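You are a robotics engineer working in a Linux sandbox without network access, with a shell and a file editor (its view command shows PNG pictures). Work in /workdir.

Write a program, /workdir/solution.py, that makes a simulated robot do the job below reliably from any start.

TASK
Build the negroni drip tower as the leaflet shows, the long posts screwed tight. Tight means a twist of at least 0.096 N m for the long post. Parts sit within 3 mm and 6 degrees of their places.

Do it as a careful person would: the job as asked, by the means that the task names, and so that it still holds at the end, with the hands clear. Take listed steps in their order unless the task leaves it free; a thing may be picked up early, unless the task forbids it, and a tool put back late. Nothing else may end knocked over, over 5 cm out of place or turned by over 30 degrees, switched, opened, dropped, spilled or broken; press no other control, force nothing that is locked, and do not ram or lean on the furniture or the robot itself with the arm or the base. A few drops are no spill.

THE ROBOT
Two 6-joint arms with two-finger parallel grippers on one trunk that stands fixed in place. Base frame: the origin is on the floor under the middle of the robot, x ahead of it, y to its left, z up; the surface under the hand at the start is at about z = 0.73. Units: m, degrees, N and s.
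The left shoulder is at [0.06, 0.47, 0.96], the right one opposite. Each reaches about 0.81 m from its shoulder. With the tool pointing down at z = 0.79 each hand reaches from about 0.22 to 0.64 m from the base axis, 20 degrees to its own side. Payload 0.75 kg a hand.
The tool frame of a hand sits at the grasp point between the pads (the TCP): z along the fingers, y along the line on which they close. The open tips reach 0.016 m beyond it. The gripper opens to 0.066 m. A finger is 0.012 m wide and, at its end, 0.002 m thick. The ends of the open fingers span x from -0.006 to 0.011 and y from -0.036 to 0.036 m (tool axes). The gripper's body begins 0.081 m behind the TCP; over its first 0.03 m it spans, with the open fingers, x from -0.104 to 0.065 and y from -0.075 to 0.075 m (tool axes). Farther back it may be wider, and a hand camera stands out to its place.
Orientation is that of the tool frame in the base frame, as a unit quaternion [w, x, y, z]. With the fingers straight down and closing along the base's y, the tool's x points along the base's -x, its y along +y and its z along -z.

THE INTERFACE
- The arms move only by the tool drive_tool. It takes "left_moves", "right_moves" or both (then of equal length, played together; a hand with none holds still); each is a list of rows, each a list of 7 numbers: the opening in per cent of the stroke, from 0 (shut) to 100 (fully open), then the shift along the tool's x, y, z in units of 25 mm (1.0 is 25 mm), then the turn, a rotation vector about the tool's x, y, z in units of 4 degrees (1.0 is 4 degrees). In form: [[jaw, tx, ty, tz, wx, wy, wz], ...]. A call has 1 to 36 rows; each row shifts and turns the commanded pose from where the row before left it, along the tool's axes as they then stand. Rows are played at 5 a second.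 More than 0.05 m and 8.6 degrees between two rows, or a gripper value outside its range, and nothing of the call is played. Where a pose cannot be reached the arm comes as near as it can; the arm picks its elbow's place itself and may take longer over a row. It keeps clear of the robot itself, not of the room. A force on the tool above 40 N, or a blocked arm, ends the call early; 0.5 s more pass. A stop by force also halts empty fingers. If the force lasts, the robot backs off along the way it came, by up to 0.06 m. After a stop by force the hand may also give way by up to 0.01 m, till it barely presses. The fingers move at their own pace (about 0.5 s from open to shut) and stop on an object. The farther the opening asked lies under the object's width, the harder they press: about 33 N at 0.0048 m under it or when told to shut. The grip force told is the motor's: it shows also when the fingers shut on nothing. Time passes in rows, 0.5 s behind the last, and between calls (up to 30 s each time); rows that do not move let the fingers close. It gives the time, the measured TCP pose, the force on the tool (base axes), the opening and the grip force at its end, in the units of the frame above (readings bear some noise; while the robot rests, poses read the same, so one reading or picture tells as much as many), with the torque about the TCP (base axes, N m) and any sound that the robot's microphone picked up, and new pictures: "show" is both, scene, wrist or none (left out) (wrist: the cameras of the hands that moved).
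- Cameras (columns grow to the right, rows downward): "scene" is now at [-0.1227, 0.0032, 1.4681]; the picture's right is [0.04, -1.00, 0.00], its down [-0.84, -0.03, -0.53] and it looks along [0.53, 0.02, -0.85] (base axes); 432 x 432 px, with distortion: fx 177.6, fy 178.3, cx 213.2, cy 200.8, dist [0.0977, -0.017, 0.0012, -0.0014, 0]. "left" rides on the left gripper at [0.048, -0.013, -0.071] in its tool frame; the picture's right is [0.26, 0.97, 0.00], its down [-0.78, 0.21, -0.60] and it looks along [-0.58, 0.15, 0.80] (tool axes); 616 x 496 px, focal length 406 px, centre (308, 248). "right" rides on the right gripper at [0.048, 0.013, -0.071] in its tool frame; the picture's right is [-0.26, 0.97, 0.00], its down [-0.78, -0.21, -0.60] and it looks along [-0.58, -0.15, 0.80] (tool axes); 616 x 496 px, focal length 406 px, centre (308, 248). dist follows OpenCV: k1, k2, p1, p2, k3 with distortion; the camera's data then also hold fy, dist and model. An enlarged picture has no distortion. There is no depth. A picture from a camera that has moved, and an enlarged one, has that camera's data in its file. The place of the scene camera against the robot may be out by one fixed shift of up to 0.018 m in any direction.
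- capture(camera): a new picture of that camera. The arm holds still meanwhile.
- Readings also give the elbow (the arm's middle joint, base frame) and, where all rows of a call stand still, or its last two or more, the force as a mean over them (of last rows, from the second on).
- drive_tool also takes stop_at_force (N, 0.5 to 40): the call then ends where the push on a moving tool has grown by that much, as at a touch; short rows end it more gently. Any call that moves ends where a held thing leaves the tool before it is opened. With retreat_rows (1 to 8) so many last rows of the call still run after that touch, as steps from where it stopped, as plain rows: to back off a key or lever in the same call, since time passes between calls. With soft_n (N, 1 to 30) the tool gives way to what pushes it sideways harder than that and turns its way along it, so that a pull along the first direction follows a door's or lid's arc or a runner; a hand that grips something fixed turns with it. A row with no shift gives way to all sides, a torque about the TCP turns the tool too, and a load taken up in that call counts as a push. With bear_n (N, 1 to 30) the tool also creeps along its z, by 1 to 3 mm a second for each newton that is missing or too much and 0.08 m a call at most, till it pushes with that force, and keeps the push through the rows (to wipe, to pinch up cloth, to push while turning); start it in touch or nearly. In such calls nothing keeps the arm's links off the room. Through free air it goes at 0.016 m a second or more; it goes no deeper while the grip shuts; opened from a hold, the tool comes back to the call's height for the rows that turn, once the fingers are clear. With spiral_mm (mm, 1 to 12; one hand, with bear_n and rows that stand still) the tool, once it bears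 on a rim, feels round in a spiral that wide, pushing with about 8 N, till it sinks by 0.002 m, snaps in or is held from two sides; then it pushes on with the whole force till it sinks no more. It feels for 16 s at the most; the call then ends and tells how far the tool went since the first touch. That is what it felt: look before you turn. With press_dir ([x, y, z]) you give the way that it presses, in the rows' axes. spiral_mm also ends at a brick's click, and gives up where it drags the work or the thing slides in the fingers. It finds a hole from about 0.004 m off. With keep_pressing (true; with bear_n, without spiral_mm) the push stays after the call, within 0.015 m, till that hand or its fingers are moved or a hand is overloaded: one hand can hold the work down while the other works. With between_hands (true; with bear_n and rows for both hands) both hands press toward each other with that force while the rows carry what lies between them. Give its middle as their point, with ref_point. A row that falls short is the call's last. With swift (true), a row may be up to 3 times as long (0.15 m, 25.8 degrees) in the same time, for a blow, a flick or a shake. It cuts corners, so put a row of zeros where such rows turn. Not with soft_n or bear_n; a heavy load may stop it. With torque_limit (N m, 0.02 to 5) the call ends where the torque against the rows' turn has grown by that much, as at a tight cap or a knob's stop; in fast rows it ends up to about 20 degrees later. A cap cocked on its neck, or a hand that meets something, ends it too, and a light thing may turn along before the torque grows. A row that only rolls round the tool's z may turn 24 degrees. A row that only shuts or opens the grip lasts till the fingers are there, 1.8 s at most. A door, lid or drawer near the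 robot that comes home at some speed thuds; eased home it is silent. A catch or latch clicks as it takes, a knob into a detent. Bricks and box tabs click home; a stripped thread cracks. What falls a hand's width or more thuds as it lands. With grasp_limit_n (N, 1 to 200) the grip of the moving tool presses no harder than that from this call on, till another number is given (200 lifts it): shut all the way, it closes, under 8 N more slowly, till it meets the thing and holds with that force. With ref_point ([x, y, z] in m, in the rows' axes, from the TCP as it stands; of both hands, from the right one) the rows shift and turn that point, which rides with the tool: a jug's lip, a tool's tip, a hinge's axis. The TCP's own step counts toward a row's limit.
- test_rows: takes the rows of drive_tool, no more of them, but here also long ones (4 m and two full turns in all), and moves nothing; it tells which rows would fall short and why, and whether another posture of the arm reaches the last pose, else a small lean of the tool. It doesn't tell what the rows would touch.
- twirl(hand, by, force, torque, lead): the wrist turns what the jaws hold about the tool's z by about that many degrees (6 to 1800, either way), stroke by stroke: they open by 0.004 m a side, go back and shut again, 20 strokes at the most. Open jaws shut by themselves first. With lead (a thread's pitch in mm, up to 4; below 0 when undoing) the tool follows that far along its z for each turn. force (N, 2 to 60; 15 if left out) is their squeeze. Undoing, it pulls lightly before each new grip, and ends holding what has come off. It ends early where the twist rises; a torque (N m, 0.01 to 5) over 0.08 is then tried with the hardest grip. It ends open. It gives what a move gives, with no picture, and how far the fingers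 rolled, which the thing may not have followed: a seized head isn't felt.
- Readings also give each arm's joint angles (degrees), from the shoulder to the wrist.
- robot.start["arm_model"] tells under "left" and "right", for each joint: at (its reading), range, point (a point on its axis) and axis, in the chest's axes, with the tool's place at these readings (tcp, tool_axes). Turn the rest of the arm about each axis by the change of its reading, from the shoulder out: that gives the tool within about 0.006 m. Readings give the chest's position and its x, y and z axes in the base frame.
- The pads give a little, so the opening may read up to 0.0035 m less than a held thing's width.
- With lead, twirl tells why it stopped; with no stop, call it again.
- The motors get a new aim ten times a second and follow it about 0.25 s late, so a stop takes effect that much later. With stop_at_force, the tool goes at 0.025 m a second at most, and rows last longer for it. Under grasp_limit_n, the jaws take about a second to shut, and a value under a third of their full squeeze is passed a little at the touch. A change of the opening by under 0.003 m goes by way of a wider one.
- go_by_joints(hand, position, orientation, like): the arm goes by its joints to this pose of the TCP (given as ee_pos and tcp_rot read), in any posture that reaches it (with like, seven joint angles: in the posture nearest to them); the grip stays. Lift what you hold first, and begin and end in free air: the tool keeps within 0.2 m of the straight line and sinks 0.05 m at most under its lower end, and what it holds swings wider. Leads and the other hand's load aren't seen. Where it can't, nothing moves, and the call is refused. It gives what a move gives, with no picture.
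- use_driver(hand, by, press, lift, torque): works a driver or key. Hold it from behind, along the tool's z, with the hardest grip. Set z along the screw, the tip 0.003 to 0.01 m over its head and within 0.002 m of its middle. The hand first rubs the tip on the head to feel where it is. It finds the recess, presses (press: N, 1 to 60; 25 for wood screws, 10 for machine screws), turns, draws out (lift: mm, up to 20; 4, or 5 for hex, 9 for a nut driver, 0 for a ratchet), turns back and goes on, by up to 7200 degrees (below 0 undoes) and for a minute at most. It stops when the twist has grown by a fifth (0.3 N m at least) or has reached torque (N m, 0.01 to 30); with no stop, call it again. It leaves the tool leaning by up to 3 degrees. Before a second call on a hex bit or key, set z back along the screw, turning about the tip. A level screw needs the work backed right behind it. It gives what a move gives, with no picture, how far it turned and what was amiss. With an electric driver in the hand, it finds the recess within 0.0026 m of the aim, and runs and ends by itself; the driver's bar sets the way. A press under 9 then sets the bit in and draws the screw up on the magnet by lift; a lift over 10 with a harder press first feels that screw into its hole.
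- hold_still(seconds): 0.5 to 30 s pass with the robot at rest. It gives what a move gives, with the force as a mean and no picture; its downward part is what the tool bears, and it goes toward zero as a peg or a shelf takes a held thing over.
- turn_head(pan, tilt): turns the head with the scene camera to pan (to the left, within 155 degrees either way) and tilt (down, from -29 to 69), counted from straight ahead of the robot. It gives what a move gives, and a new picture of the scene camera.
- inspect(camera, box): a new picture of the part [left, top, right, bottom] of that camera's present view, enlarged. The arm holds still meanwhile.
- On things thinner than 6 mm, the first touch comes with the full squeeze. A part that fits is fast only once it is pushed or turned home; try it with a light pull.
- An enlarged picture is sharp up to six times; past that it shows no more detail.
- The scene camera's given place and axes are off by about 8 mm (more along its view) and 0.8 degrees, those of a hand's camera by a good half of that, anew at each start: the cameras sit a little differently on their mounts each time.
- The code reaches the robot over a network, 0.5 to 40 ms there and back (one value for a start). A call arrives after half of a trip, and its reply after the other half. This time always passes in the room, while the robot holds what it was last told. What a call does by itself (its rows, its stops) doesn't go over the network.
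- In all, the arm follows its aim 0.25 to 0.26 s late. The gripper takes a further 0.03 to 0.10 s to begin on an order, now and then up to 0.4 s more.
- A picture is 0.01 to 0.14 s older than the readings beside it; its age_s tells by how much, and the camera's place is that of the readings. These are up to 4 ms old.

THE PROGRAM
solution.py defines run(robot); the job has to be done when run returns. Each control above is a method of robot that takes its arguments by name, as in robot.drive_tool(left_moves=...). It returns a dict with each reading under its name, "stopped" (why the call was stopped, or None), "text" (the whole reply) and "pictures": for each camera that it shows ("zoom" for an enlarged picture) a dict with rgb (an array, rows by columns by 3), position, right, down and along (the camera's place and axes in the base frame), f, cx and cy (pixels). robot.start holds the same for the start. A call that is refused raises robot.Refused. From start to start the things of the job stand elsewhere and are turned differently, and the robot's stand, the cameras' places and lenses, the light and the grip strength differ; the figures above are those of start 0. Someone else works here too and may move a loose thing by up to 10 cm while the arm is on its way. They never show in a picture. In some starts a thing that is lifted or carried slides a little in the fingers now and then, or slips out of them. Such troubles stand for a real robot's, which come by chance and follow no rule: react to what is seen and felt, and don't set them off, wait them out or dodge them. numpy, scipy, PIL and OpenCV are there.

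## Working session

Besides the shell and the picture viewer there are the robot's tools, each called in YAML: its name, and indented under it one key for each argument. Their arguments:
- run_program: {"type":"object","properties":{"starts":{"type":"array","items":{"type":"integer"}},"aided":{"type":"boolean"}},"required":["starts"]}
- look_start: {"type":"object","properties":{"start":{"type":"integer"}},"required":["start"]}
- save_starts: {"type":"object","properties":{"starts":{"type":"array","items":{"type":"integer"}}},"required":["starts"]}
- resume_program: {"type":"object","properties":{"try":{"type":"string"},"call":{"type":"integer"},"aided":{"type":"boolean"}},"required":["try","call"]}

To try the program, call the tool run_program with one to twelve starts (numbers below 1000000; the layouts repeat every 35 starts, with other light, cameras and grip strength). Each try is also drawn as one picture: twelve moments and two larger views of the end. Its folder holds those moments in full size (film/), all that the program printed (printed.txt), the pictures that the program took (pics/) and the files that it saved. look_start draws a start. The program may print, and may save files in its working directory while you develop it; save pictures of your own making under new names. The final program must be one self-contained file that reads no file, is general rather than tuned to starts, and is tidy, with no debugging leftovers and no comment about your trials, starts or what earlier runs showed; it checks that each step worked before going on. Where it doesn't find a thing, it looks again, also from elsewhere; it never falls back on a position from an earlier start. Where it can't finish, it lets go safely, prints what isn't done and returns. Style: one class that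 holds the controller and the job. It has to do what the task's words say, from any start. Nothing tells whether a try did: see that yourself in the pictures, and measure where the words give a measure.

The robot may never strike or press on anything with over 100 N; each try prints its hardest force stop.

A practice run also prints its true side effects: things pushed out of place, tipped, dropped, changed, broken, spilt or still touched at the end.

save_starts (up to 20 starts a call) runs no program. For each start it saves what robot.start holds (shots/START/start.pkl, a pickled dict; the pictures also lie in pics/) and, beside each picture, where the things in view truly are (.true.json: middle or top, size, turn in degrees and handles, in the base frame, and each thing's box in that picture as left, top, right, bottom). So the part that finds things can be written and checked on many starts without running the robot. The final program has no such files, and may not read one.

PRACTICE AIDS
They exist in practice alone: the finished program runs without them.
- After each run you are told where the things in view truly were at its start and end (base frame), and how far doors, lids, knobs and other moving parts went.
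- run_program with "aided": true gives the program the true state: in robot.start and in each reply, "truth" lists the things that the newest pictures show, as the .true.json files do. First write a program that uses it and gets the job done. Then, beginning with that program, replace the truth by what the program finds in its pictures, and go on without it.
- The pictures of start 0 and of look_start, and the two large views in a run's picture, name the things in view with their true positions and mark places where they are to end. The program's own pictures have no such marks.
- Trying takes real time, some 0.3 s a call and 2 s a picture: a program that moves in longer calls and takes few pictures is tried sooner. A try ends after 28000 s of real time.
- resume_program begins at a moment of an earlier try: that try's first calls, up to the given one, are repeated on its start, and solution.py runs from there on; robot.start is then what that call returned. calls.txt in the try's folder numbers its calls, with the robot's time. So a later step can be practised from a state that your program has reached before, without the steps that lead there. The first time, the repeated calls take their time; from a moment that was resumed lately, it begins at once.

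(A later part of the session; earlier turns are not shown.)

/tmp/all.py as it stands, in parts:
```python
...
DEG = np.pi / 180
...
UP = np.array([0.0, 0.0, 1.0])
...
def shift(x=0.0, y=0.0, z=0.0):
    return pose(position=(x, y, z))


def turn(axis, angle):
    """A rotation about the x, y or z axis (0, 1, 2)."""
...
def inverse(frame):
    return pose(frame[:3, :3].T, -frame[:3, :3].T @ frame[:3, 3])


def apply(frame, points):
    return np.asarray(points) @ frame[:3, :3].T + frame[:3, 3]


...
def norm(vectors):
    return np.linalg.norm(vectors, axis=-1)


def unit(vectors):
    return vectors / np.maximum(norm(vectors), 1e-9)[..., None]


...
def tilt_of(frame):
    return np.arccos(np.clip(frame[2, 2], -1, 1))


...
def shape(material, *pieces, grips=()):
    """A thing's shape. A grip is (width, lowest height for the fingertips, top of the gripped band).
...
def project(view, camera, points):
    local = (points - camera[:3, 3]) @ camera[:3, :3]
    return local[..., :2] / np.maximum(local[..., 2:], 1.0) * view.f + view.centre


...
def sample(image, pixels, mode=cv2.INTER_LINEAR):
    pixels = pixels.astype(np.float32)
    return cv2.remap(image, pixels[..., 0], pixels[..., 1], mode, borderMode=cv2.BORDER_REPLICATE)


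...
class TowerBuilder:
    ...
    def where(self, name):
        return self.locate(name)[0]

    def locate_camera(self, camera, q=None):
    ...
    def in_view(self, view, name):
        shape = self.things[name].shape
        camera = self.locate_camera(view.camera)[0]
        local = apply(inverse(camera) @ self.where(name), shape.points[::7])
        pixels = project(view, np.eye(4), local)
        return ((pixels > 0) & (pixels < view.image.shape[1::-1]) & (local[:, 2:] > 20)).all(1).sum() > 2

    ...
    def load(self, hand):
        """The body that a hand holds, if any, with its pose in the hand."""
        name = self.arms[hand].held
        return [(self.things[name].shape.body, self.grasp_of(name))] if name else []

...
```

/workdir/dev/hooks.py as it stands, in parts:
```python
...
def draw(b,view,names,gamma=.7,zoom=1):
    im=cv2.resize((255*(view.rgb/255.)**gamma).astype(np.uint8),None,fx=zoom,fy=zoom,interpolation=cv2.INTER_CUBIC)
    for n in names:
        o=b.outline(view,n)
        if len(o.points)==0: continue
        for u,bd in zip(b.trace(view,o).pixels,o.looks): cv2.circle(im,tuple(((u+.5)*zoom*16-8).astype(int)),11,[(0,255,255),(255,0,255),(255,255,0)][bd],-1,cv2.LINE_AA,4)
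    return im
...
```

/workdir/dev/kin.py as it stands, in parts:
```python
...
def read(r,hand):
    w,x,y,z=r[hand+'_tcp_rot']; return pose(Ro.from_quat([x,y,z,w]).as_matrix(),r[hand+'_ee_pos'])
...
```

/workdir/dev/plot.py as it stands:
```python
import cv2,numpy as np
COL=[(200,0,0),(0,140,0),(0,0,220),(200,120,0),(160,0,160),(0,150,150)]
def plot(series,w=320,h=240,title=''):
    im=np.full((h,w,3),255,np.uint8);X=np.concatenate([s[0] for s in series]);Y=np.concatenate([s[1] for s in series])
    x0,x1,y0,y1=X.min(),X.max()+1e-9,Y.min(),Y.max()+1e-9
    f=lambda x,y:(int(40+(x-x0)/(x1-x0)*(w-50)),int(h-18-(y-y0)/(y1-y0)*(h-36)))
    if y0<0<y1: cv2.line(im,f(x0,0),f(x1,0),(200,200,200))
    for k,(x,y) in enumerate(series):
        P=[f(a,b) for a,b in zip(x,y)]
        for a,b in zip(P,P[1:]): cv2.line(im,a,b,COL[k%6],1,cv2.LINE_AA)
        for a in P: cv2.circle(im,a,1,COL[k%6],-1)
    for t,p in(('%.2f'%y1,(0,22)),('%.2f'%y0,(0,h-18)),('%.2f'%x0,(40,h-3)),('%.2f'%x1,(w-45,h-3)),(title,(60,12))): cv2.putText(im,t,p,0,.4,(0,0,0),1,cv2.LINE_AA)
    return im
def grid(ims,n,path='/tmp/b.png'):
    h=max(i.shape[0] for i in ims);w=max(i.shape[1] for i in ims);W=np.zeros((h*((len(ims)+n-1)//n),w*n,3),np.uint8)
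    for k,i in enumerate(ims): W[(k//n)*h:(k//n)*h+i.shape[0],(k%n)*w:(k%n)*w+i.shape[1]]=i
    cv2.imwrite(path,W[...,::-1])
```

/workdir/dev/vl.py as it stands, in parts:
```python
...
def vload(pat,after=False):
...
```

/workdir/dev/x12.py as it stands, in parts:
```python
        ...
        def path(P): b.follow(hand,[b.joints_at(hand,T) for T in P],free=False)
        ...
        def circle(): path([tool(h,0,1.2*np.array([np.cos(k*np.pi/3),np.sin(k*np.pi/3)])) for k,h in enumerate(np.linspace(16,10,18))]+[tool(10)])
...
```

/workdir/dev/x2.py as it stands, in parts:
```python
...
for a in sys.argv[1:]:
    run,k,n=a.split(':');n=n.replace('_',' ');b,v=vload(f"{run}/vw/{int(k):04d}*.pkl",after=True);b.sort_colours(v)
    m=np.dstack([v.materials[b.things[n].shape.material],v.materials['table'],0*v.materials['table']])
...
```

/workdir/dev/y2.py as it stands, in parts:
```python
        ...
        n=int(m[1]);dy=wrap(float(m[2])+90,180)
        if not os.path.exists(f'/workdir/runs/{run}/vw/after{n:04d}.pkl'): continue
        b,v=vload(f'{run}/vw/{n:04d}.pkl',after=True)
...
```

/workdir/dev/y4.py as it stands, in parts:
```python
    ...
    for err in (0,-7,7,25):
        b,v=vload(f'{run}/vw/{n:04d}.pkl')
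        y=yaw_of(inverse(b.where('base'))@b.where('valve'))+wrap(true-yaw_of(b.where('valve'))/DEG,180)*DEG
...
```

run_program:
  starts: [28,33,31,118]
  aided: true

```text
start 28: the program ran to its end; ended at 1937 s after 814 calls; force stops 0; side effects: none; picture: runs/049_start28/film.png
truly, at the start (base frame, m): tower base middle [0.478, -0.001, 0.743], turned 100.0 degrees; short post middle [0.536, 0.264, 0.801], turned -90.0 degrees; finial middle [0.375, 0.052, 0.743], turned 17.0 degrees; short post middle [0.536, 0.204, 0.801], turned -90.0 degrees; finial middle [0.638, 0.084, 0.743], turned -111.0 degrees; dark shelf middle [0.322, 0.268, 0.749], turned -78.0 degrees; pale shelf middle [0.42, 0.289, 0.749], turned -78.0 degrees; flask middle [0.377, -0.197, 0.763], turned 97.0 degrees; copper funnel middle [0.325, -0.285, 0.746], turned 172.0 degrees; infusion chamber middle [0.622, -0.277, 0.758], turned -155.0 degrees; peel basket middle [0.337, -0.009, 0.748], turned -148.0 degrees; drip spreader middle [0.453, -0.279, 0.737], turned -139.0 degrees; drip valve middle [0.453, -0.183, 0.751], turned 20.0 degrees; reservoir middle [0.545, -0.438, 0.76], turned 155.0 degrees; reservoir lid middle [0.319, -0.378, 0.743], turned -8.0 degrees; long post middle [0.536, 0.384, 0.815], turned 90.0 degrees
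truly, at the end (base frame, m): tower base middle [0.314, 0.027, 0.743], turned 98.0 degrees; short post middle [0.323, -0.039, 0.927], turned -112.0 degrees; finial middle [0.304, 0.092, 0.977], turned -52.0 degrees; short post middle [0.304, 0.092, 0.927], turned -111.0 degrees; finial middle [0.323, -0.039, 0.977], turned -134.0 degrees; dark shelf middle [0.313, 0.026, 0.873], turned -82.0 degrees; pale shelf middle [0.314, 0.027, 0.959], turned -82.0 degrees; flask middle [0.313, 0.026, 0.783], turned 103.0 degrees; copper funnel middle [0.313, 0.025, 0.816], turned -165.0 degrees; infusion chamber middle [0.314, 0.025, 0.886], turned -114.0 degrees; peel basket middle [0.314, 0.025, 0.905], turned -152.0 degrees; drip spreader middle [0.314, 0.024, 0.925], turned -56.0 degrees; drip valve middle [0.319, 0.029, 0.967], turned 103.0 degrees; reservoir middle [0.314, 0.028, 1.004], turned 145.0 degrees; reservoir lid middle [0.313, 0.028, 1.04], turned -93.0 degrees; long post middle [0.323, -0.039, 0.819], turned 11.0 degrees
The tower is built.

start 33: the program ran to its end; ended at 1969 s after 836 calls; force stops 0; side effects: none; picture: runs/049_start33/film.png
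truly, at the start (base frame, m): tower base middle [0.483, 0.076, 0.743], turned -87.0 degrees; short post middle [0.544, 0.307, 0.801], turned -83.0 degrees; finial middle [0.341, 0.187, 0.743], turned 106.0 degrees; short post middle [0.551, 0.247, 0.801], turned -83.0 degrees; finial middle [0.32, 0.08, 0.743], turned -96.0 degrees; dark shelf middle [0.328, 0.366, 0.749], turned -99.0 degrees; pale shelf middle [0.427, 0.351, 0.749], turned -99.0 degrees; flask middle [0.442, -0.082, 0.763], turned -95.0 degrees; copper funnel middle [0.598, -0.062, 0.746], turned 21.0 degrees; infusion chamber middle [0.433, -0.226, 0.758], turned 157.0 degrees; peel basket middle [0.309, -0.095, 0.748], turned 144.0 degrees; drip spreader middle [0.353, -0.181, 0.737], turned -22.0 degrees; drip valve middle [0.622, -0.232, 0.751], turned 134.0 degrees; reservoir middle [0.447, -0.425, 0.76], turned -124.0 degrees; reservoir lid middle [0.337, -0.368, 0.743], turned -127.0 degrees; long post middle [0.529, 0.426, 0.815], turned 97.0 degrees
truly, at the end (base frame, m): tower base middle [0.303, 0.057, 0.743], turned -88.0 degrees; short post middle [0.305, -0.009, 0.927], turned -120.0 degrees; finial middle [0.305, -0.009, 0.977], turned -132.0 degrees; short post middle [0.3, 0.123, 0.927], turned -119.0 degrees; finial middle [0.301, 0.123, 0.977], turned -64.0 degrees; dark shelf middle [0.303, 0.056, 0.873], turned 92.0 degrees; pale shelf middle [0.303, 0.057, 0.959], turned -88.0 degrees; flask middle [0.302, 0.057, 0.783], turned 179.0 degrees; copper funnel middle [0.302, 0.056, 0.816], turned -6.0 degrees; infusion chamber middle [0.302, 0.056, 0.886], turned -169.0 degrees; peel basket middle [0.302, 0.056, 0.905], turned 71.0 degrees; drip spreader middle [0.302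, 0.056, 0.925], turned -64.0 degrees; drip valve middle [0.297, 0.056, 0.967], turned -89.0 degrees; reservoir middle [0.302, 0.056, 1.004], turned -137.0 degrees; reservoir lid middle [0.302, 0.056, 1.04], turned -141.0 degrees; long post middle [0.305, -0.009, 0.819], turned 60.0 degrees
The tower is built.

start 31: the program ran to its end; ended at 2533 s after 1363 calls; force stops 0; side effects: tower basket is still touched; picture: runs/049_start31/film.png
truly, at the start (base frame, m): tower base middle [0.37, -0.031, 0.743], turned 16.0 degrees; short post middle [0.514, 0.25, 0.801], turned -103.0 degrees; finial middle [0.397, 0.163, 0.743], turned -107.0 degrees; short post middle [0.501, 0.191, 0.801], turned -103.0 degrees; finial middle [0.441, 0.104, 0.743], turned 5.0 degrees; dark shelf middle [0.294, 0.268, 0.749], turned -74.0 degrees; pale shelf middle [0.39, 0.297, 0.749], turned -74.0 degrees; flask middle [0.391, -0.217, 0.763], turned -81.0 degrees; copper funnel middle [0.53, -0.164, 0.746], turned -70.0 degrees; infusion chamber middle [0.59, -0.331, 0.758], turned -159.0 degrees; peel basket middle [0.276, -0.165, 0.748], turned 112.0 degrees; drip spreader middle [0.27, -0.262, 0.737], turned -82.0 degrees; drip valve middle [0.366, -0.301, 0.751], turned 144.0 degrees; reservoir middle [0.367, -0.457, 0.76], turned -112.0 degrees; reservoir lid middle [0.257, -0.424, 0.743], turned -101.0 degrees; long post middle [0.541, 0.367, 0.815], turned 77.0 degrees
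truly, at the end (base frame, m): tower base middle [0.343, 0.054, 0.743], turned 15.0 degrees; short post middle [0.514, 0.25, 0.801], turned -103.0 degrees; finial middle [0.397, 0.163, 0.743], turned -107.0 degrees; short post middle [0.5, 0.191, 0.801], turned -103.0 degrees; finial middle [0.491, 0.464, 0.743], turned 30.0 degrees; dark shelf middle [0.342, 0.054, 0.873], turned 15.0 degrees; pale shelf middle [0.39, 0.297, 0.749], turned -74.0 degrees; flask middle [0.342, 0.053, 0.783], turned 97.0 degrees; infusion chamber middle [0.754, 0.236, 0.754], turned -130.0 degrees; drip spreader middle [0.27, -0.262, 0.737], turned -82.0 degrees; drip valve middle [0.366, -0.301, 0.751], turned 144.0 degrees; reservoir middle [0.367, -0.457, 0.76], turned -112.0 degrees; reservoir lid middle [0.257, -0.424, 0.743], turned -101.0 degrees; long post middle [0.279, 0.037, 0.819], turned 25.0 degrees; long post middle [0.406, 0.071, 0.819], turned 55.0 degrees; valve block middle [0.38, -0.38, 0.744], turned -90.0 degrees
Not done: basket, spreader, short post 1, short post 2, pale shelf, finial 1, finial 2, valve, reservoir, lid (the basket does not go into its place)

start 118: the program ran to its end; ended at 1882 s after 804 calls; force stops 0; side effects: none; picture: runs/049_start118/film.png
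truly, at the start (base frame, m): tower base middle [0.519, 0.081, 0.743], turned 7.0 degrees; short post middle [0.679, 0.268, 0.801], turned -66.0 degrees; finial middle [0.364, -0.021, 0.743], turned 75.0 degrees; short post middle [0.703, 0.213, 0.801], turned -66.0 degrees; finial middle [0.468, -0.208, 0.743], turned 135.0 degrees; dark shelf middle [0.424, 0.27, 0.749], turned -76.0 degrees; pale shelf middle [0.521, 0.295, 0.749], turned -76.0 degrees; flask middle [0.405, -0.126, 0.763], turned 25.0 degrees; copper funnel middle [0.53, -0.095, 0.746], turned 71.0 degrees; infusion chamber middle [0.648, -0.397, 0.758], turned -165.0 degrees; peel basket middle [0.354, -0.399, 0.748], turned -110.0 degrees; drip spreader middle [0.288, -0.169, 0.737], turned -86.0 degrees; drip valve middle [0.439, -0.048, 0.751], turned 39.0 degrees; reservoir middle [0.313, -0.303, 0.76], turned 41.0 degrees; reservoir lid middle [0.285, -0.045, 0.743], turned 3.0 degrees; long post middle [0.63, 0.378, 0.815], turned 114.0 degrees
truly, at the end (base frame, m): tower base middle [0.349, 0.077, 0.743], turned 11.0 degrees; short post middle [0.284, 0.064, 0.927], turned -94.0 degrees; finial middle [0.414, 0.089, 0.977], turned 25.0 degrees; finial middle [0.284, 0.064, 0.977], turned -140.0 degrees; dark shelf middle [0.349, 0.076, 0.873], turned 11.0 degrees; pale shelf middle [0.35, 0.077, 0.959], turned 11.0 degrees; flask middle [0.349, 0.076, 0.783], turned 173.0 degrees; drip valve middle [0.351, 0.072, 0.967], turned 13.0 degrees; reservoir middle [0.35, 0.078, 1.004], turned -173.0 degrees; reservoir lid middle [0.35, 0.078, 1.04], turned -60.0 degrees; long post middle [0.284, 0.064, 0.819], turned 65.0 degrees; valve block middle [0.43, -0.33, 0.744], turned -90.0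 degrees; shelf rest middle [0.472, 0.282, 0.737], turned -76.0 degrees
The tower is built.
```

```bash
cd /workdir; for s in 28 33 118; do echo == $s; grep "knob\|^!!\|^END\|^OFF" runs/049_start$s/log.txt | cut -c1-200; done; echo == 31; grep -v "^  go\|^  see\|^left\|^right\|^scene" runs/049_start31/log.txt | sed -n '/install..chamber/,$p' | cut -c1-220 | head -60; grep "^END" runs/049_start31/log.txt
```

```text
== 28
!! call 419 pick['basket'] Failure the left arm was stopped: stopped in row 7 (left hand): the held thing left the tool; the commanded pose is now the measured one ['pick', 'slide', 'follow', 'follow'
!! call 445 pick['basket'] Failure the left arm was stopped: stopped in row 7 (left hand): the held thing left the tool; the commanded pose is now the measured one ['pick', 'slide', 'follow', 'follow'
!! call 640 pick['valve'] Failure the valve is not where it was ['pick', 'look_before', 'miss']
  knob 727 5.4 rel -84.6 valve [309  27 966] err[-10  -1  -1] t0/0 dyaw-89.6 true rel [5.0]
check_knob[] call 800 t=None cpu=254
  knob 805 6.1 rel -83.9 valve [310  27 966] err[-9 -2 -1] t0/0 dyaw-89.0 true rel [5.0]
  knob 807 4.8 rel -85.2 valve [310  27 966] err[-9 -2 -1] t0/0 dyaw89.7 true rel [5.0]
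END calls 812 pics 248 cpu 261 wall 1421 undone [] MB 419
OFF ['funnel[-2  1  0] t0 y0', 'chamber[-2  0  0] t0 y0', 'basket[-2  0  0] t0 y0', 'spreader[-3  0  0] t0 y0', 'valve[ 1 -5  0] t0 y-85']
== 33
  knob 602 7.4 rel 97.4 valve [293  61 966] err[-4  4 -1] t0/0 dyaw89.5 true rel [8.0]
check_knob[] call 671 t=None cpu=171
  knob 680 7.5 rel 97.5 valve [293  60 966] err[-4  3 -1] t0/0 dyaw89.6 true rel [8.0]
  knob 682 7.9 rel 97.9 valve [292  60 966] err[-5  3 -1] t0/0 dyaw90.0 true rel [8.0]
  knob 729 7.5 rel 97.5 valve [293  60 966] err[-4  4 -1] t0/0 dyaw89.5 true rel [8.0]
  knob 735 8.6 rel 98.6 valve [293  60 966] err[-4  4 -1] t0/0 dyaw-89.4 true rel [8.0]
  knob 759 0.5 rel 90.5 valve [294  60 966] err[-3  4 -1] t0/0 dyaw-88.5 true rel [-1.0]
check_knob[] call 826 t=None cpu=213
  knob 829 0.3 rel 89.7 valve [293  60 966] err[-4  4 -1] t0/0 dyaw-89.3 true rel [-1.0]
END calls 834 pics 248 cpu 216 wall 1389 undone [] MB 419
OFF ['long post[2 3 2] t0 y0(old)', 'valve[ 1 -6  0] t0 y89']
== 118
  knob 546 8.2 rel -81.8 valve [351  75 966] err[ 0  3 -1] t0/0 dyaw89.9 true rel [8.0]
check_knob[] call 606 t=None cpu=161
  knob 615 9.0 rel -81.0 valve [352  74 966] err[ 1  2 -1] t0/0 dyaw-89.5 true rel [8.0]
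  knob 623 7.8 rel -82.2 valve [352  75 966] err[ 1  3 -1] t0/0 dyaw89.4 true rel [8.0]
  knob 673 10.0 rel -80.0 valve [352  75 966] err[ 0  3 -1] t0/0 dyaw-88.3 true rel [8.0]
  knob 687 11.4 rel -78.6 valve [352  75 966] err[ 0  3 -1] t0/0 dyaw-86.9 true rel [8.0]
  knob 724 0.9 rel -89.1 valve [352  74 966] err[ 1  3 -1] t0/0 dyaw88.5 true rel [2.0]
check_knob[] call 788 t=None cpu=229
  knob 797 0.1 rel -89.9 valve [352  75 966] err[ 1  3 -1] t0/0 dyaw87.7 true rel [2.0]
END calls 802 pics 247 cpu 239 wall 1397 undone [] MB 416
OFF ['valve[ 1 -5  0] t0 y-88']
== 31
install['chamber'] call 345 t=850.9 cpu=117
  held right tilt 20 gap 46.1 cost 1
  CALL 358 drive_tool | stopped in row 8 (right hand): the held thing left the tool; the commanded pose is now the measured one | right joints allow a turn about the tool's z of: [150.0, -190.0] | stopped in row 8 (right
!! call 358 install['chamber'] Failure the right arm was stopped: stopped in row 8 (right hand): the held thing left the tool; the commanded pose is now the measured one ['install', 'place', 'hover', 'carry_low', 'travel
withdraw[] call 358 t=881.4 cpu=118
survey[] call 362 t=891.7 cpu=118
  find_all 373 missing []
  ex 378 chamber [ 584 -238  757] err[-3 22  3] t90/90
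  find_all 378 missing []
scan[2] call 378 t=923.6 cpu=145
work[] call 378 t=923.6 cpu=145
install['chamber'] call 378 t=923.6 cpu=147
  held right tilt 50 gap 46.4 cost 7
  slid 390 chamber [3.7 -0.1 52.0 y0 t128.7]
  lower 401 chamber -0.2
  misfit chamber 0.73 [1.0 1.5 0.0 y165 t1.0]
  misfit chamber 0.73 [1.0 1.5 0.0 y165 t1.0]
  seat 404 chamber [340  52 885] err[ -2  -3 -22] t0/180
install['basket'] call 404 t=988.6 cpu=150
  held right tilt 20 gap 45.4 cost 3
  slid 426 basket [1.8 -2.0 44.1 y-45 t159.5]
  lower 426 basket 47.3
  slid 437 basket [2.0 -2.2 43.1 y-45 t157.8]
  lower 437 basket 47.3
  slid 448 basket [2.2 -2.6 33.4 y-45 t155.6]
  lower 448 basket 47.7
  slid 459 basket [2.2 -2.8 32.2 y-45 t152.2]
  lower 459 basket 48.0
  slid 470 basket [2.1 -3.0 31.1 y-45 t149.5]
  lower 470 basket 47.9
  slid 481 basket [2.3 -3.1 29.7 y-45 t146.0]
  lower 481 basket 48.1
  slid 492 basket [3.6 -4.4 29.7 y-45 t140.2]
  lower 492 basket 46.9
  slid 503 basket [2.4 -3.0 26.7 y-44 t136.8]
  lower 503 basket 48.5
  slid 505 basket [2.4 -2.9 26.5 y-44 t135.9]
  slid 508 basket [3.9 -4.4 27.1 y-43 t130.3]
  slid 516 basket [2.2 -2.5 15.3 y-43 t128.2]
  lower 516 basket 49.7
  slid 520 basket [2.0 -2.3 15.1 y-43 t126.8]
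!! call 521 lower['basket', 0.13962634015954636] Failure the right arm cannot reach ['lower', 'slide']
withdraw[] call 521 t=1160.1 cpu=160
  CALL 524 drive_tool | None | right hand out of reach, approached as far as the arm can: row 1 (row 1: the arm can't take that pose from this posture; short by 0.0 m and 3.0 degrees) | right joints allow a turn about th
survey[] call 527 t=1174.9 cpu=161
  find_all 538 missing []
  ex 541 basket [352  81 903] err[ 11  26 -51] t162/0 LOST
  find_all 541 missing ['basket']
scan[2] call 541 t=1196.5 cpu=189
  find_all 543 missing []
  ex 550 basket [359  17 796] err[  18  -38 -158] t94/0 LOST
  find_all 552 missing []
  CALL 553 drive_tool | None | left joints allow a turn about the tool's z of: [330.0, -10.0] | heard: thud
  ex 556 basket [418  15 781] err[-173  210   33] t162/0 LOST
  find_all 569 missing []
  ex 572 basket [ 590 -196  748] err[-1 -1  0] t0/0
  find_all 572 missing []
scan[8] call 572 t=1377.7 cpu=284
work[] call 572 t=1377.7 cpu=284
install['basket'] call 572 t=1377.7 cpu=286
END calls 1361 pics 414 cpu 369 wall 2751 undone ['basket', 'spreader', 'short post 1', 'short post 2', 'pale shelf', 'finial 1', 'finial 2', 'valve', 'reservoir', 'lid'] MB 418
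```

```bash
cd /workdir && ls runs/049_start31/vw | grep -v after | awk -F. '$1+0>=370 && $1+0<=430' | tr '\n' ' '; cat dev/ov.py; grep "see 3[789][0-9]\|see 40[0-9]" runs/049_start31/log.txt | grep chamber | cut -c1-170 | tail -32
```

```text
0373_pano.pkl 0376.pkl 0378.pkl 0380.pkl 0386.pkl 0390.pkl 0393.pkl 0399.pkl 0401.pkl 0404.pkl 0407.pkl 0414.pkl 0417.pkl 0419.pkl 0426.pkl 0428.pkl 0430.pkl # ov.py RUN_START call[b] ... : overlays after (or b: before) the fit -> /tmp/b.png
exec(open('/workdir/dev/vl.py').read())
from plot import grid
ims=[]
for k in sys.argv[2:]:
    b,v=vload(f"{sys.argv[1]}/vw/{int(k.rstrip('br')):04d}*.pkl",k[-1] not in 'br')
    im=draw(b,v,[n for n in b.known() if b.in_view(v,n) and k[-1]!='r']);cv2.putText(im,k,(5,18),0,.6,(255,255,0),2);ims.append(im)
grid(ims,3 if len(ims)!=4 else 2)
  see 373 scene chamber:0.68/3.7
  see 376 right chamber:0.58/1.1
  see 376 right chamber:0.59/0.9
  see 376 right chamber:0.58/0.0
  see 378 right chamber:0.45/2.5
  see 378 right chamber:0.45/0.0
  see 380 right chamber:0.72/3.1
  see 386 right chamber:0.63/1.8
  see 386 right chamber:0.60/2.8
  see 390 right chamber:0.58/0.2
  see 390 right chamber:0.66/3.4
  see 393 right chamber:0.62/0.0
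  see 393 right chamber:0.62/0.1
  see 399 right chamber:0.67/0.0
  see 399 right chamber:0.66/0.2
  see 401 right chamber:0.69/0.0
  see 401 right chamber:0.66/9.8
  see 404 right longpost2:0.34/0.4 darkshelf:0.50/0.3 chamber:0.58/2.1
  see 404 right longpost2:0.25/3.5 darkshelf:0.34/3.5 chamber:0.62/4.0
```

```bash
cd /workdir && cat > dev/y7.py <<'EOF'
exec(open('/workdir/dev/vl.py').read())
run,name=sys.argv[1:3];A=[];B=[]
for k in sys.argv[3:]:
    b,v=vload(f"{run}/vw/{int(k):04d}*.pkl",True)
    u=project(v,b.locate_camera(v.camera)[0],apply(b.where(name),b.things[name].shape.centre))
    sc=v.f/norm(b.locate_camera(v.camera)[0][:3,3]-apply(b.where(name),b.things[name].shape.centre));z=3.2/sc
    for L,names in((A,[]),(B,[name])):
        im=cv2.getRectSubPix(draw(b,v,names,.6,z),(320,380),tuple(map(float,u*z)));cv2.putText(im,k,(5,18),0,.6,(255,255,0),2);L.append(im)
cv2.imwrite('/tmp/b.png',np.vstack([np.hstack(A),np.hstack(B)])[...,::-1])
EOF
OMP_NUM_THREADS=1 python3 dev/y7.py 049_start31 chamber 376 378 380 386 390 404
```

```text
(no output)
```

View /tmp/b.png

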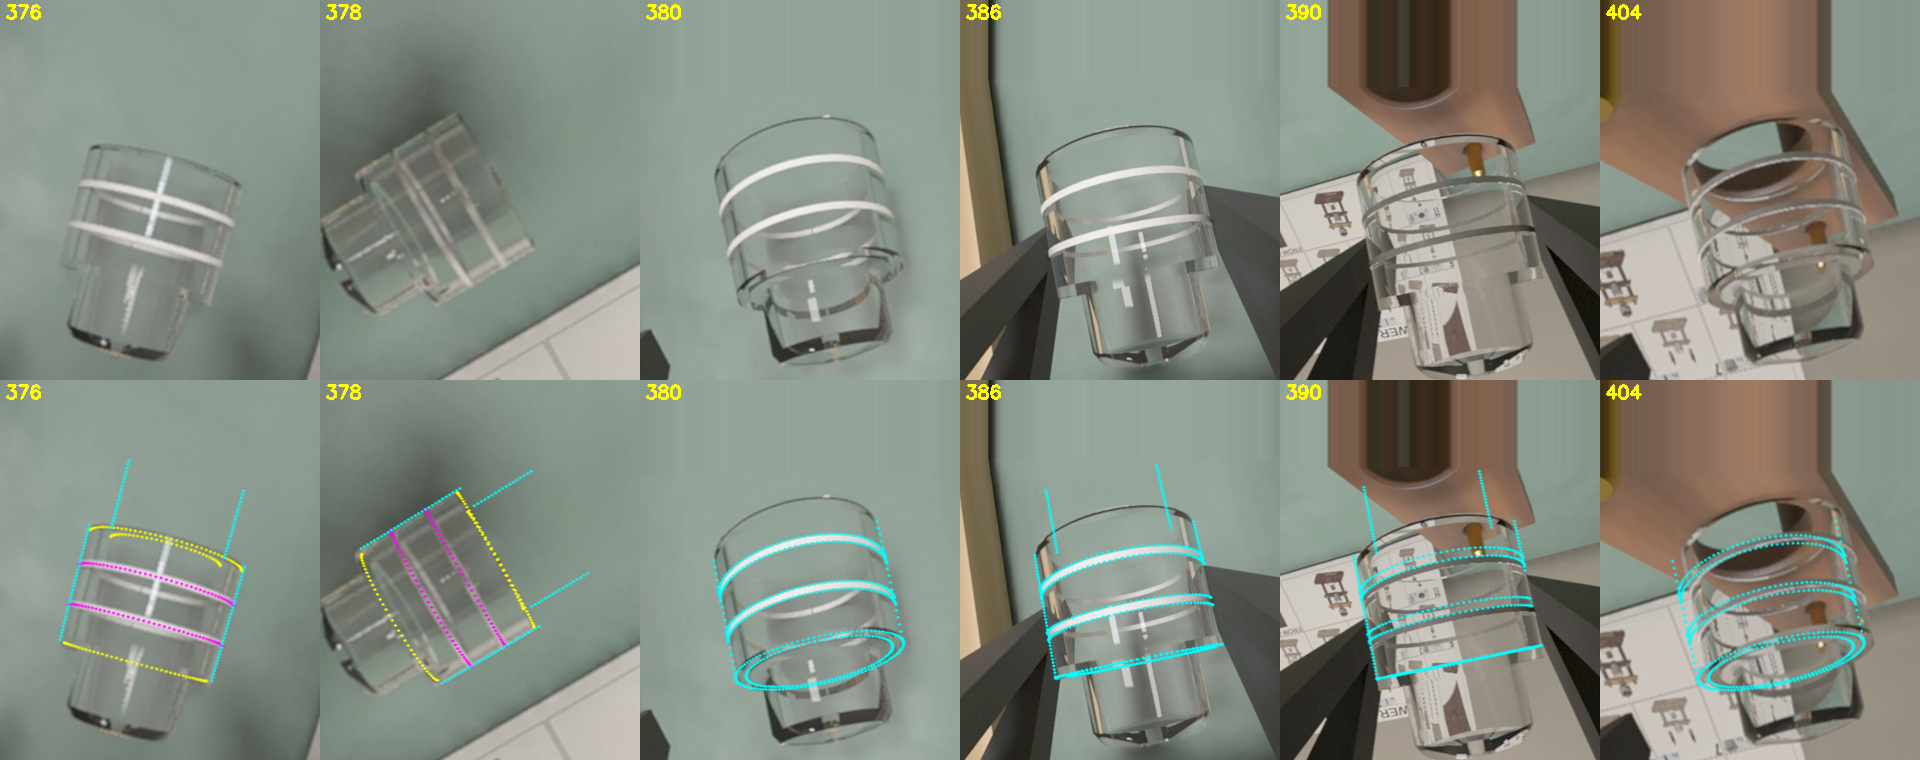

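```bash
cd /workdir && cat > dev/y8.py <<'EOF'
exec(open('/workdir/dev/vl.py').read())
import re
cases={}
for log in sorted(glob.glob('/workdir/runs/0[34]*/log.txt')):
    run=log.split('/')[-2]
    for m in re.finditer(r'ex (\d+) (chamber|reservoir|flask) \[([^]]*)\] err\[([^]]*)\] t(\d+)/(\d+)(.*)',open(log).read()):
        if not 55<int(m[6])<125 or 'old' in m[7]: continue
        true=np.array(m[3].split(),float)-np.array(m[4].split(),float);N=int(m[1])
        for n in range(N-7,N+1):
            if os.path.exists(f'/workdir/runs/{run}/vw/after{n:04d}.pkl') and os.path.exists(f'/workdir/runs/{run}/vw/{n:04d}.pkl'): cases[run,n,m[2]]=true
out=[]
for (run,n,name),true in cases.items():
    try: b,v=vload(f'{run}/vw/{n:04d}.pkl',True)
    except Exception as e: continue
    if b.things[name].lost or v.camera=='scene' or not 50*DEG<tilt_of(b.where(name))<130*DEG or not b.in_view(v,name): continue
    e=norm((apply(b.where(name),b.things[name].shape.centre)-true)[:2])
    if e<35: out.append((run,n,name,e))
pickle.dump(out,open('/tmp/glass.pkl','wb'));print(len(out));ims=[]
for run,n,name,e in out:
    b,v=vload(f'{run}/vw/{n:04d}.pkl',True);C=b.locate_camera(v.camera)[0];c=apply(b.where(name),b.things[name].shape.centre)
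    u=project(v,C,c);z=1.7/(v.f/norm(C[:3,3]-c))
    im=cv2.getRectSubPix(draw(b,v,[],.6,z),(190,190),tuple(map(float,u*z)));p=(project(v,C,b.where(name)[:3,3])-u)*z+95;cv2.circle(im,tuple(p.astype(int)),3,(255,0,0),-1)
    cv2.putText(im,f'{len(ims)} {name[0]} {e:.0f}',(3,15),0,.5,(255,255,0),2);ims.append(im)
ims+=[0*ims[0]]*(-len(ims)%10)
cv2.imwrite('/tmp/b.png',np.vstack([np.hstack(ims[i:i+10]) for i in range(0,len(ims),10)])[...,::-1])
EOF
OMP_NUM_THREADS=1 python3 dev/y8.py
```

```text
97
```

View /tmp/b.png

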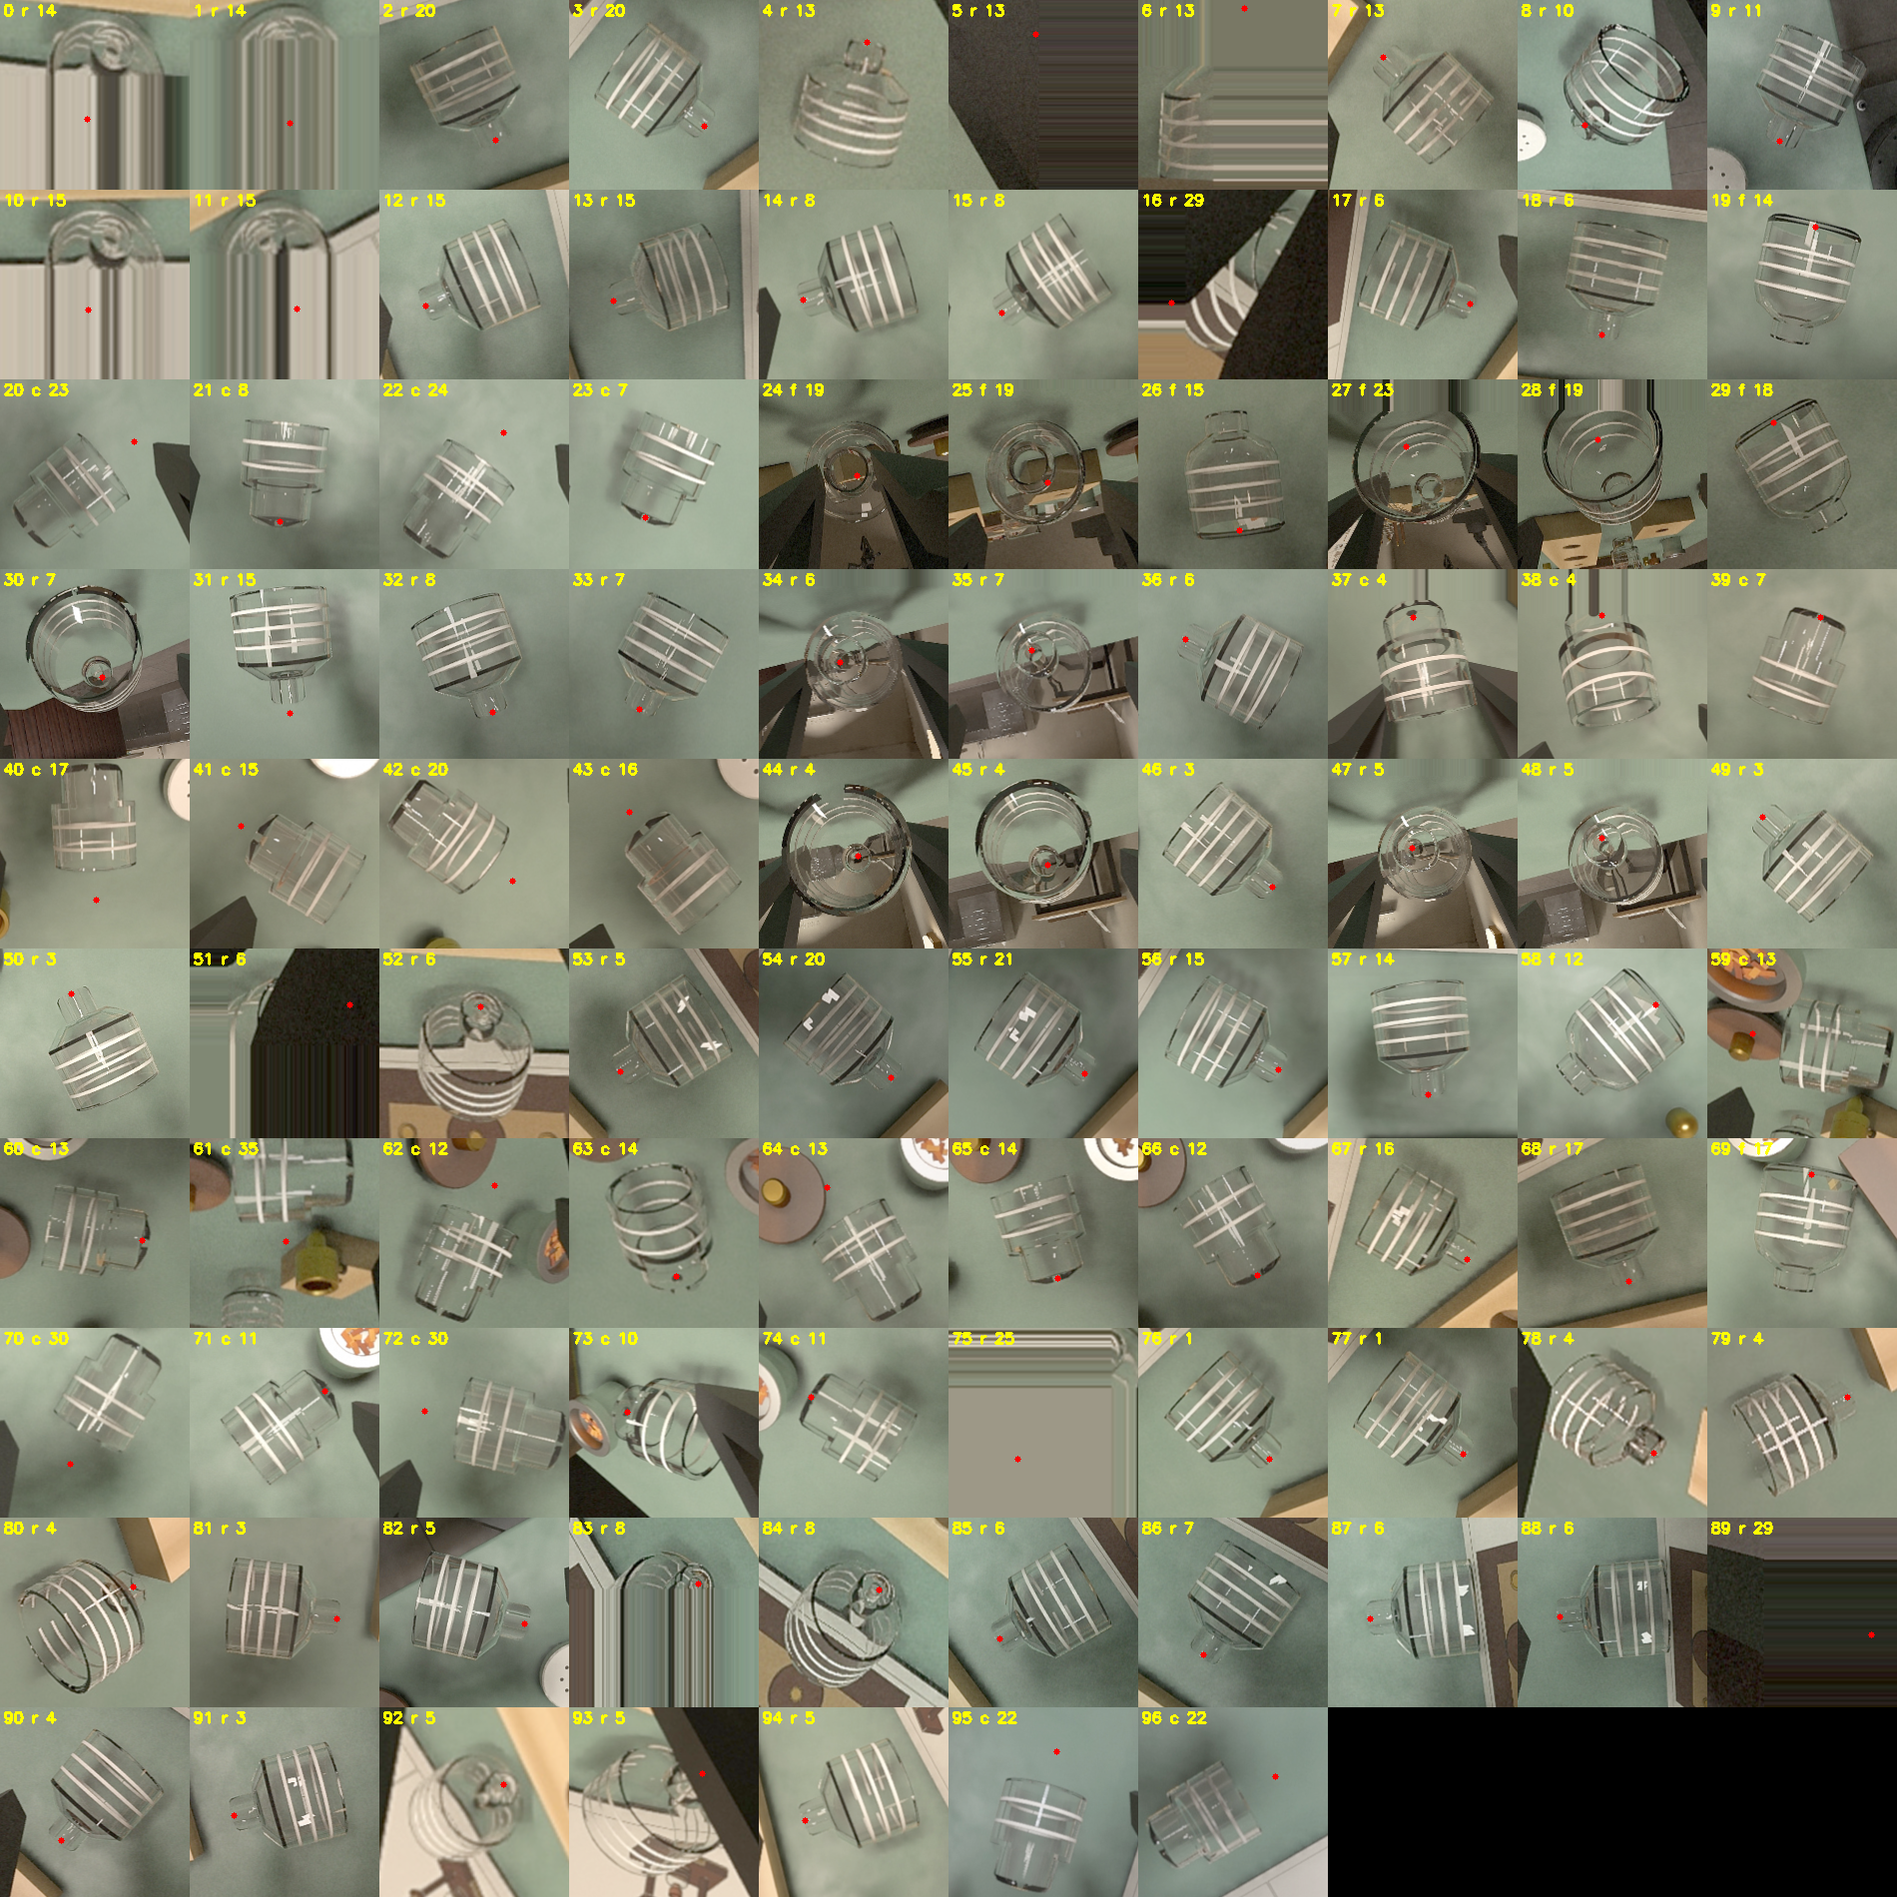

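```bash
cd /workdir && cat > dev/y9.py <<'EOF'
exec(open('/workdir/dev/vl.py').read())
out=pickle.load(open('/tmp/glass.pkl','rb'));wrong={20,22,40,42,59,62,64,70,72,95,96}
def tip(b,v,frame):
    camera=b.locate_camera(v.camera)[0];eye=apply(inverse(frame),camera[:3,3]);across=unit(np.cross(UP,eye))
    points=np.linspace(-15,15,13)[:,None]*across+np.arange(-14,14.1,.5)[:,None,None]*UP
    profile=sample(v.image[...,0],project(v,camera,apply(frame,points)))
    closed=cv2.morphologyEx(profile,cv2.MORPH_CLOSE,np.ones((19,1),np.uint8))
    d=(closed-profile)[12:-12].max(0)
    return np.median(d)
def stem(b,v,frame):
    camera=b.locate_camera(v.camera)[0];eye=apply(inverse(frame),camera[:3,3]);across=unit(np.cross(UP,eye))
    points=np.arange(-26,26.1,.5)[:,None,None]*across+np.linspace(3,15,13)[:,None]*UP
    im=sample(v.image,project(v,camera,apply(frame,points)))
    profile=np.median(im[...,0],axis=1);slope=np.abs(profile[3:]-profile[:-3])
    return min(slope[9:24].max(),slope[-24:-9].max())
for k,(run,n,name,e) in enumerate(out):
    if name!='chamber' or k==61: continue
    b,v=vload(f'{run}/vw/{n:04d}.pkl',True);F=b.where(name);G=F@shift(z=79)@turn(0,np.pi)
    if k in wrong: F,G=G,F
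    eye=apply(inverse(F),b.locate_camera(v.camera)[0][:3,3])-UP*40
    print(k,run,n,'side %.2f'%unit(eye)[2],'tip %.2f %.2f'%(tip(b,v,F),tip(b,v,G)),'stem %.3f %.3f'%(stem(b,v,F),stem(b,v,G)))
for n in (380,386,390,393,399,404):
    b,v=vload(f'049_start31/vw/{n:04d}.pkl',True);G=b.where('chamber');F=G@shift(z=79)@turn(0,np.pi)
    eye=apply(inverse(F),b.locate_camera(v.camera)[0][:3,3])-UP*40
    print(n,'side %.2f'%unit(eye)[2],'tip %.2f %.2f'%(tip(b,v,F),tip(b,v,G)),'stem %.3f %.3f'%(stem(b,v,F),stem(b,v,G)))
EOF
OMP_NUM_THREADS=1 python3 dev/y9.py
```

```text
20 037_start18 391 side -0.04 tip 0.76 0.02 stem 0.134 0.007
21 037_start18 393 side 0.04 tip 0.54 0.02 stem 0.171 0.005
22 037_start18 395 side -0.05 tip 0.69 0.02 stem 0.085 0.010
23 037_start18 397 side 0.03 tip 1.04 0.01 stem 0.051 0.007
37 038_start3 155 side 0.13 tip 1.21 0.02 stem 0.336 0.082
38 038_start3 158 side 0.36 tip 0.16 0.02 stem 0.372 0.018
39 038_start3 160 side -0.06 tip 1.27 0.00 stem 0.229 0.017
40 038_start3 219 side -0.08 tip 0.93 0.01 stem 0.293 0.008
41 038_start3 221 side 0.08 tip 0.04 0.06 stem 0.020 0.082
42 038_start3 223 side -0.16 tip 1.02 0.01 stem 0.251 0.010
43 038_start3 225 side 0.06 tip 0.02 0.11 stem 0.031 0.016
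59 041_start57 403 side -0.13 tip 1.18 0.21 stem 0.295 0.217
60 041_start57 405 side 0.08 tip 0.89 0.10 stem 0.210 0.016
62 041_start57 442 side -0.08 tip 1.10 0.02 stem 0.297 0.147
63 041_start57 452 side 0.53 tip 0.35 0.02 stem 0.254 0.022
64 041_start57 454 side -0.06 tip 0.85 0.04 stem 0.127 0.022
65 041_start57 456 side 0.03 tip 0.80 0.03 stem 0.122 0.010
66 041_start57 458 side -0.02 tip 0.67 0.05 stem 0.152 0.019
70 042_start70 392 side -0.04 tip 1.07 0.02 stem 0.205 0.029
71 042_start70 394 side 0.04 tip 0.78 0.01 stem 0.089 0.019
72 042_start70 396 side -0.04 tip 0.66 0.01 stem 0.132 0.014
73 042_start70 402 side 0.51 tip 0.34 0.11 stem 0.439 0.314
74 042_start70 404 side -0.04 tip 1.14 0.01 stem 0.158 0.009
95 049_start31 376 side -0.07 tip 0.94 0.01 stem 0.067 0.005
96 049_start31 378 side 0.04 tip 0.58 0.00 stem 0.168 0.012
380 side -0.38 tip 1.22 0.29 stem 0.462 0.007
386 side -0.23 tip 0.98 0.02 stem 0.182 0.009
390 side -0.20 tip 1.46 0.25 stem 0.167 0.010
393 side -0.20 tip 1.58 0.19 stem 0.178 0.055
399 side -0.20 tip 1.58 0.91 stem 0.172 0.267
404 side -0.37 tip 1.48 0.11 stem 0.994 0.024
```

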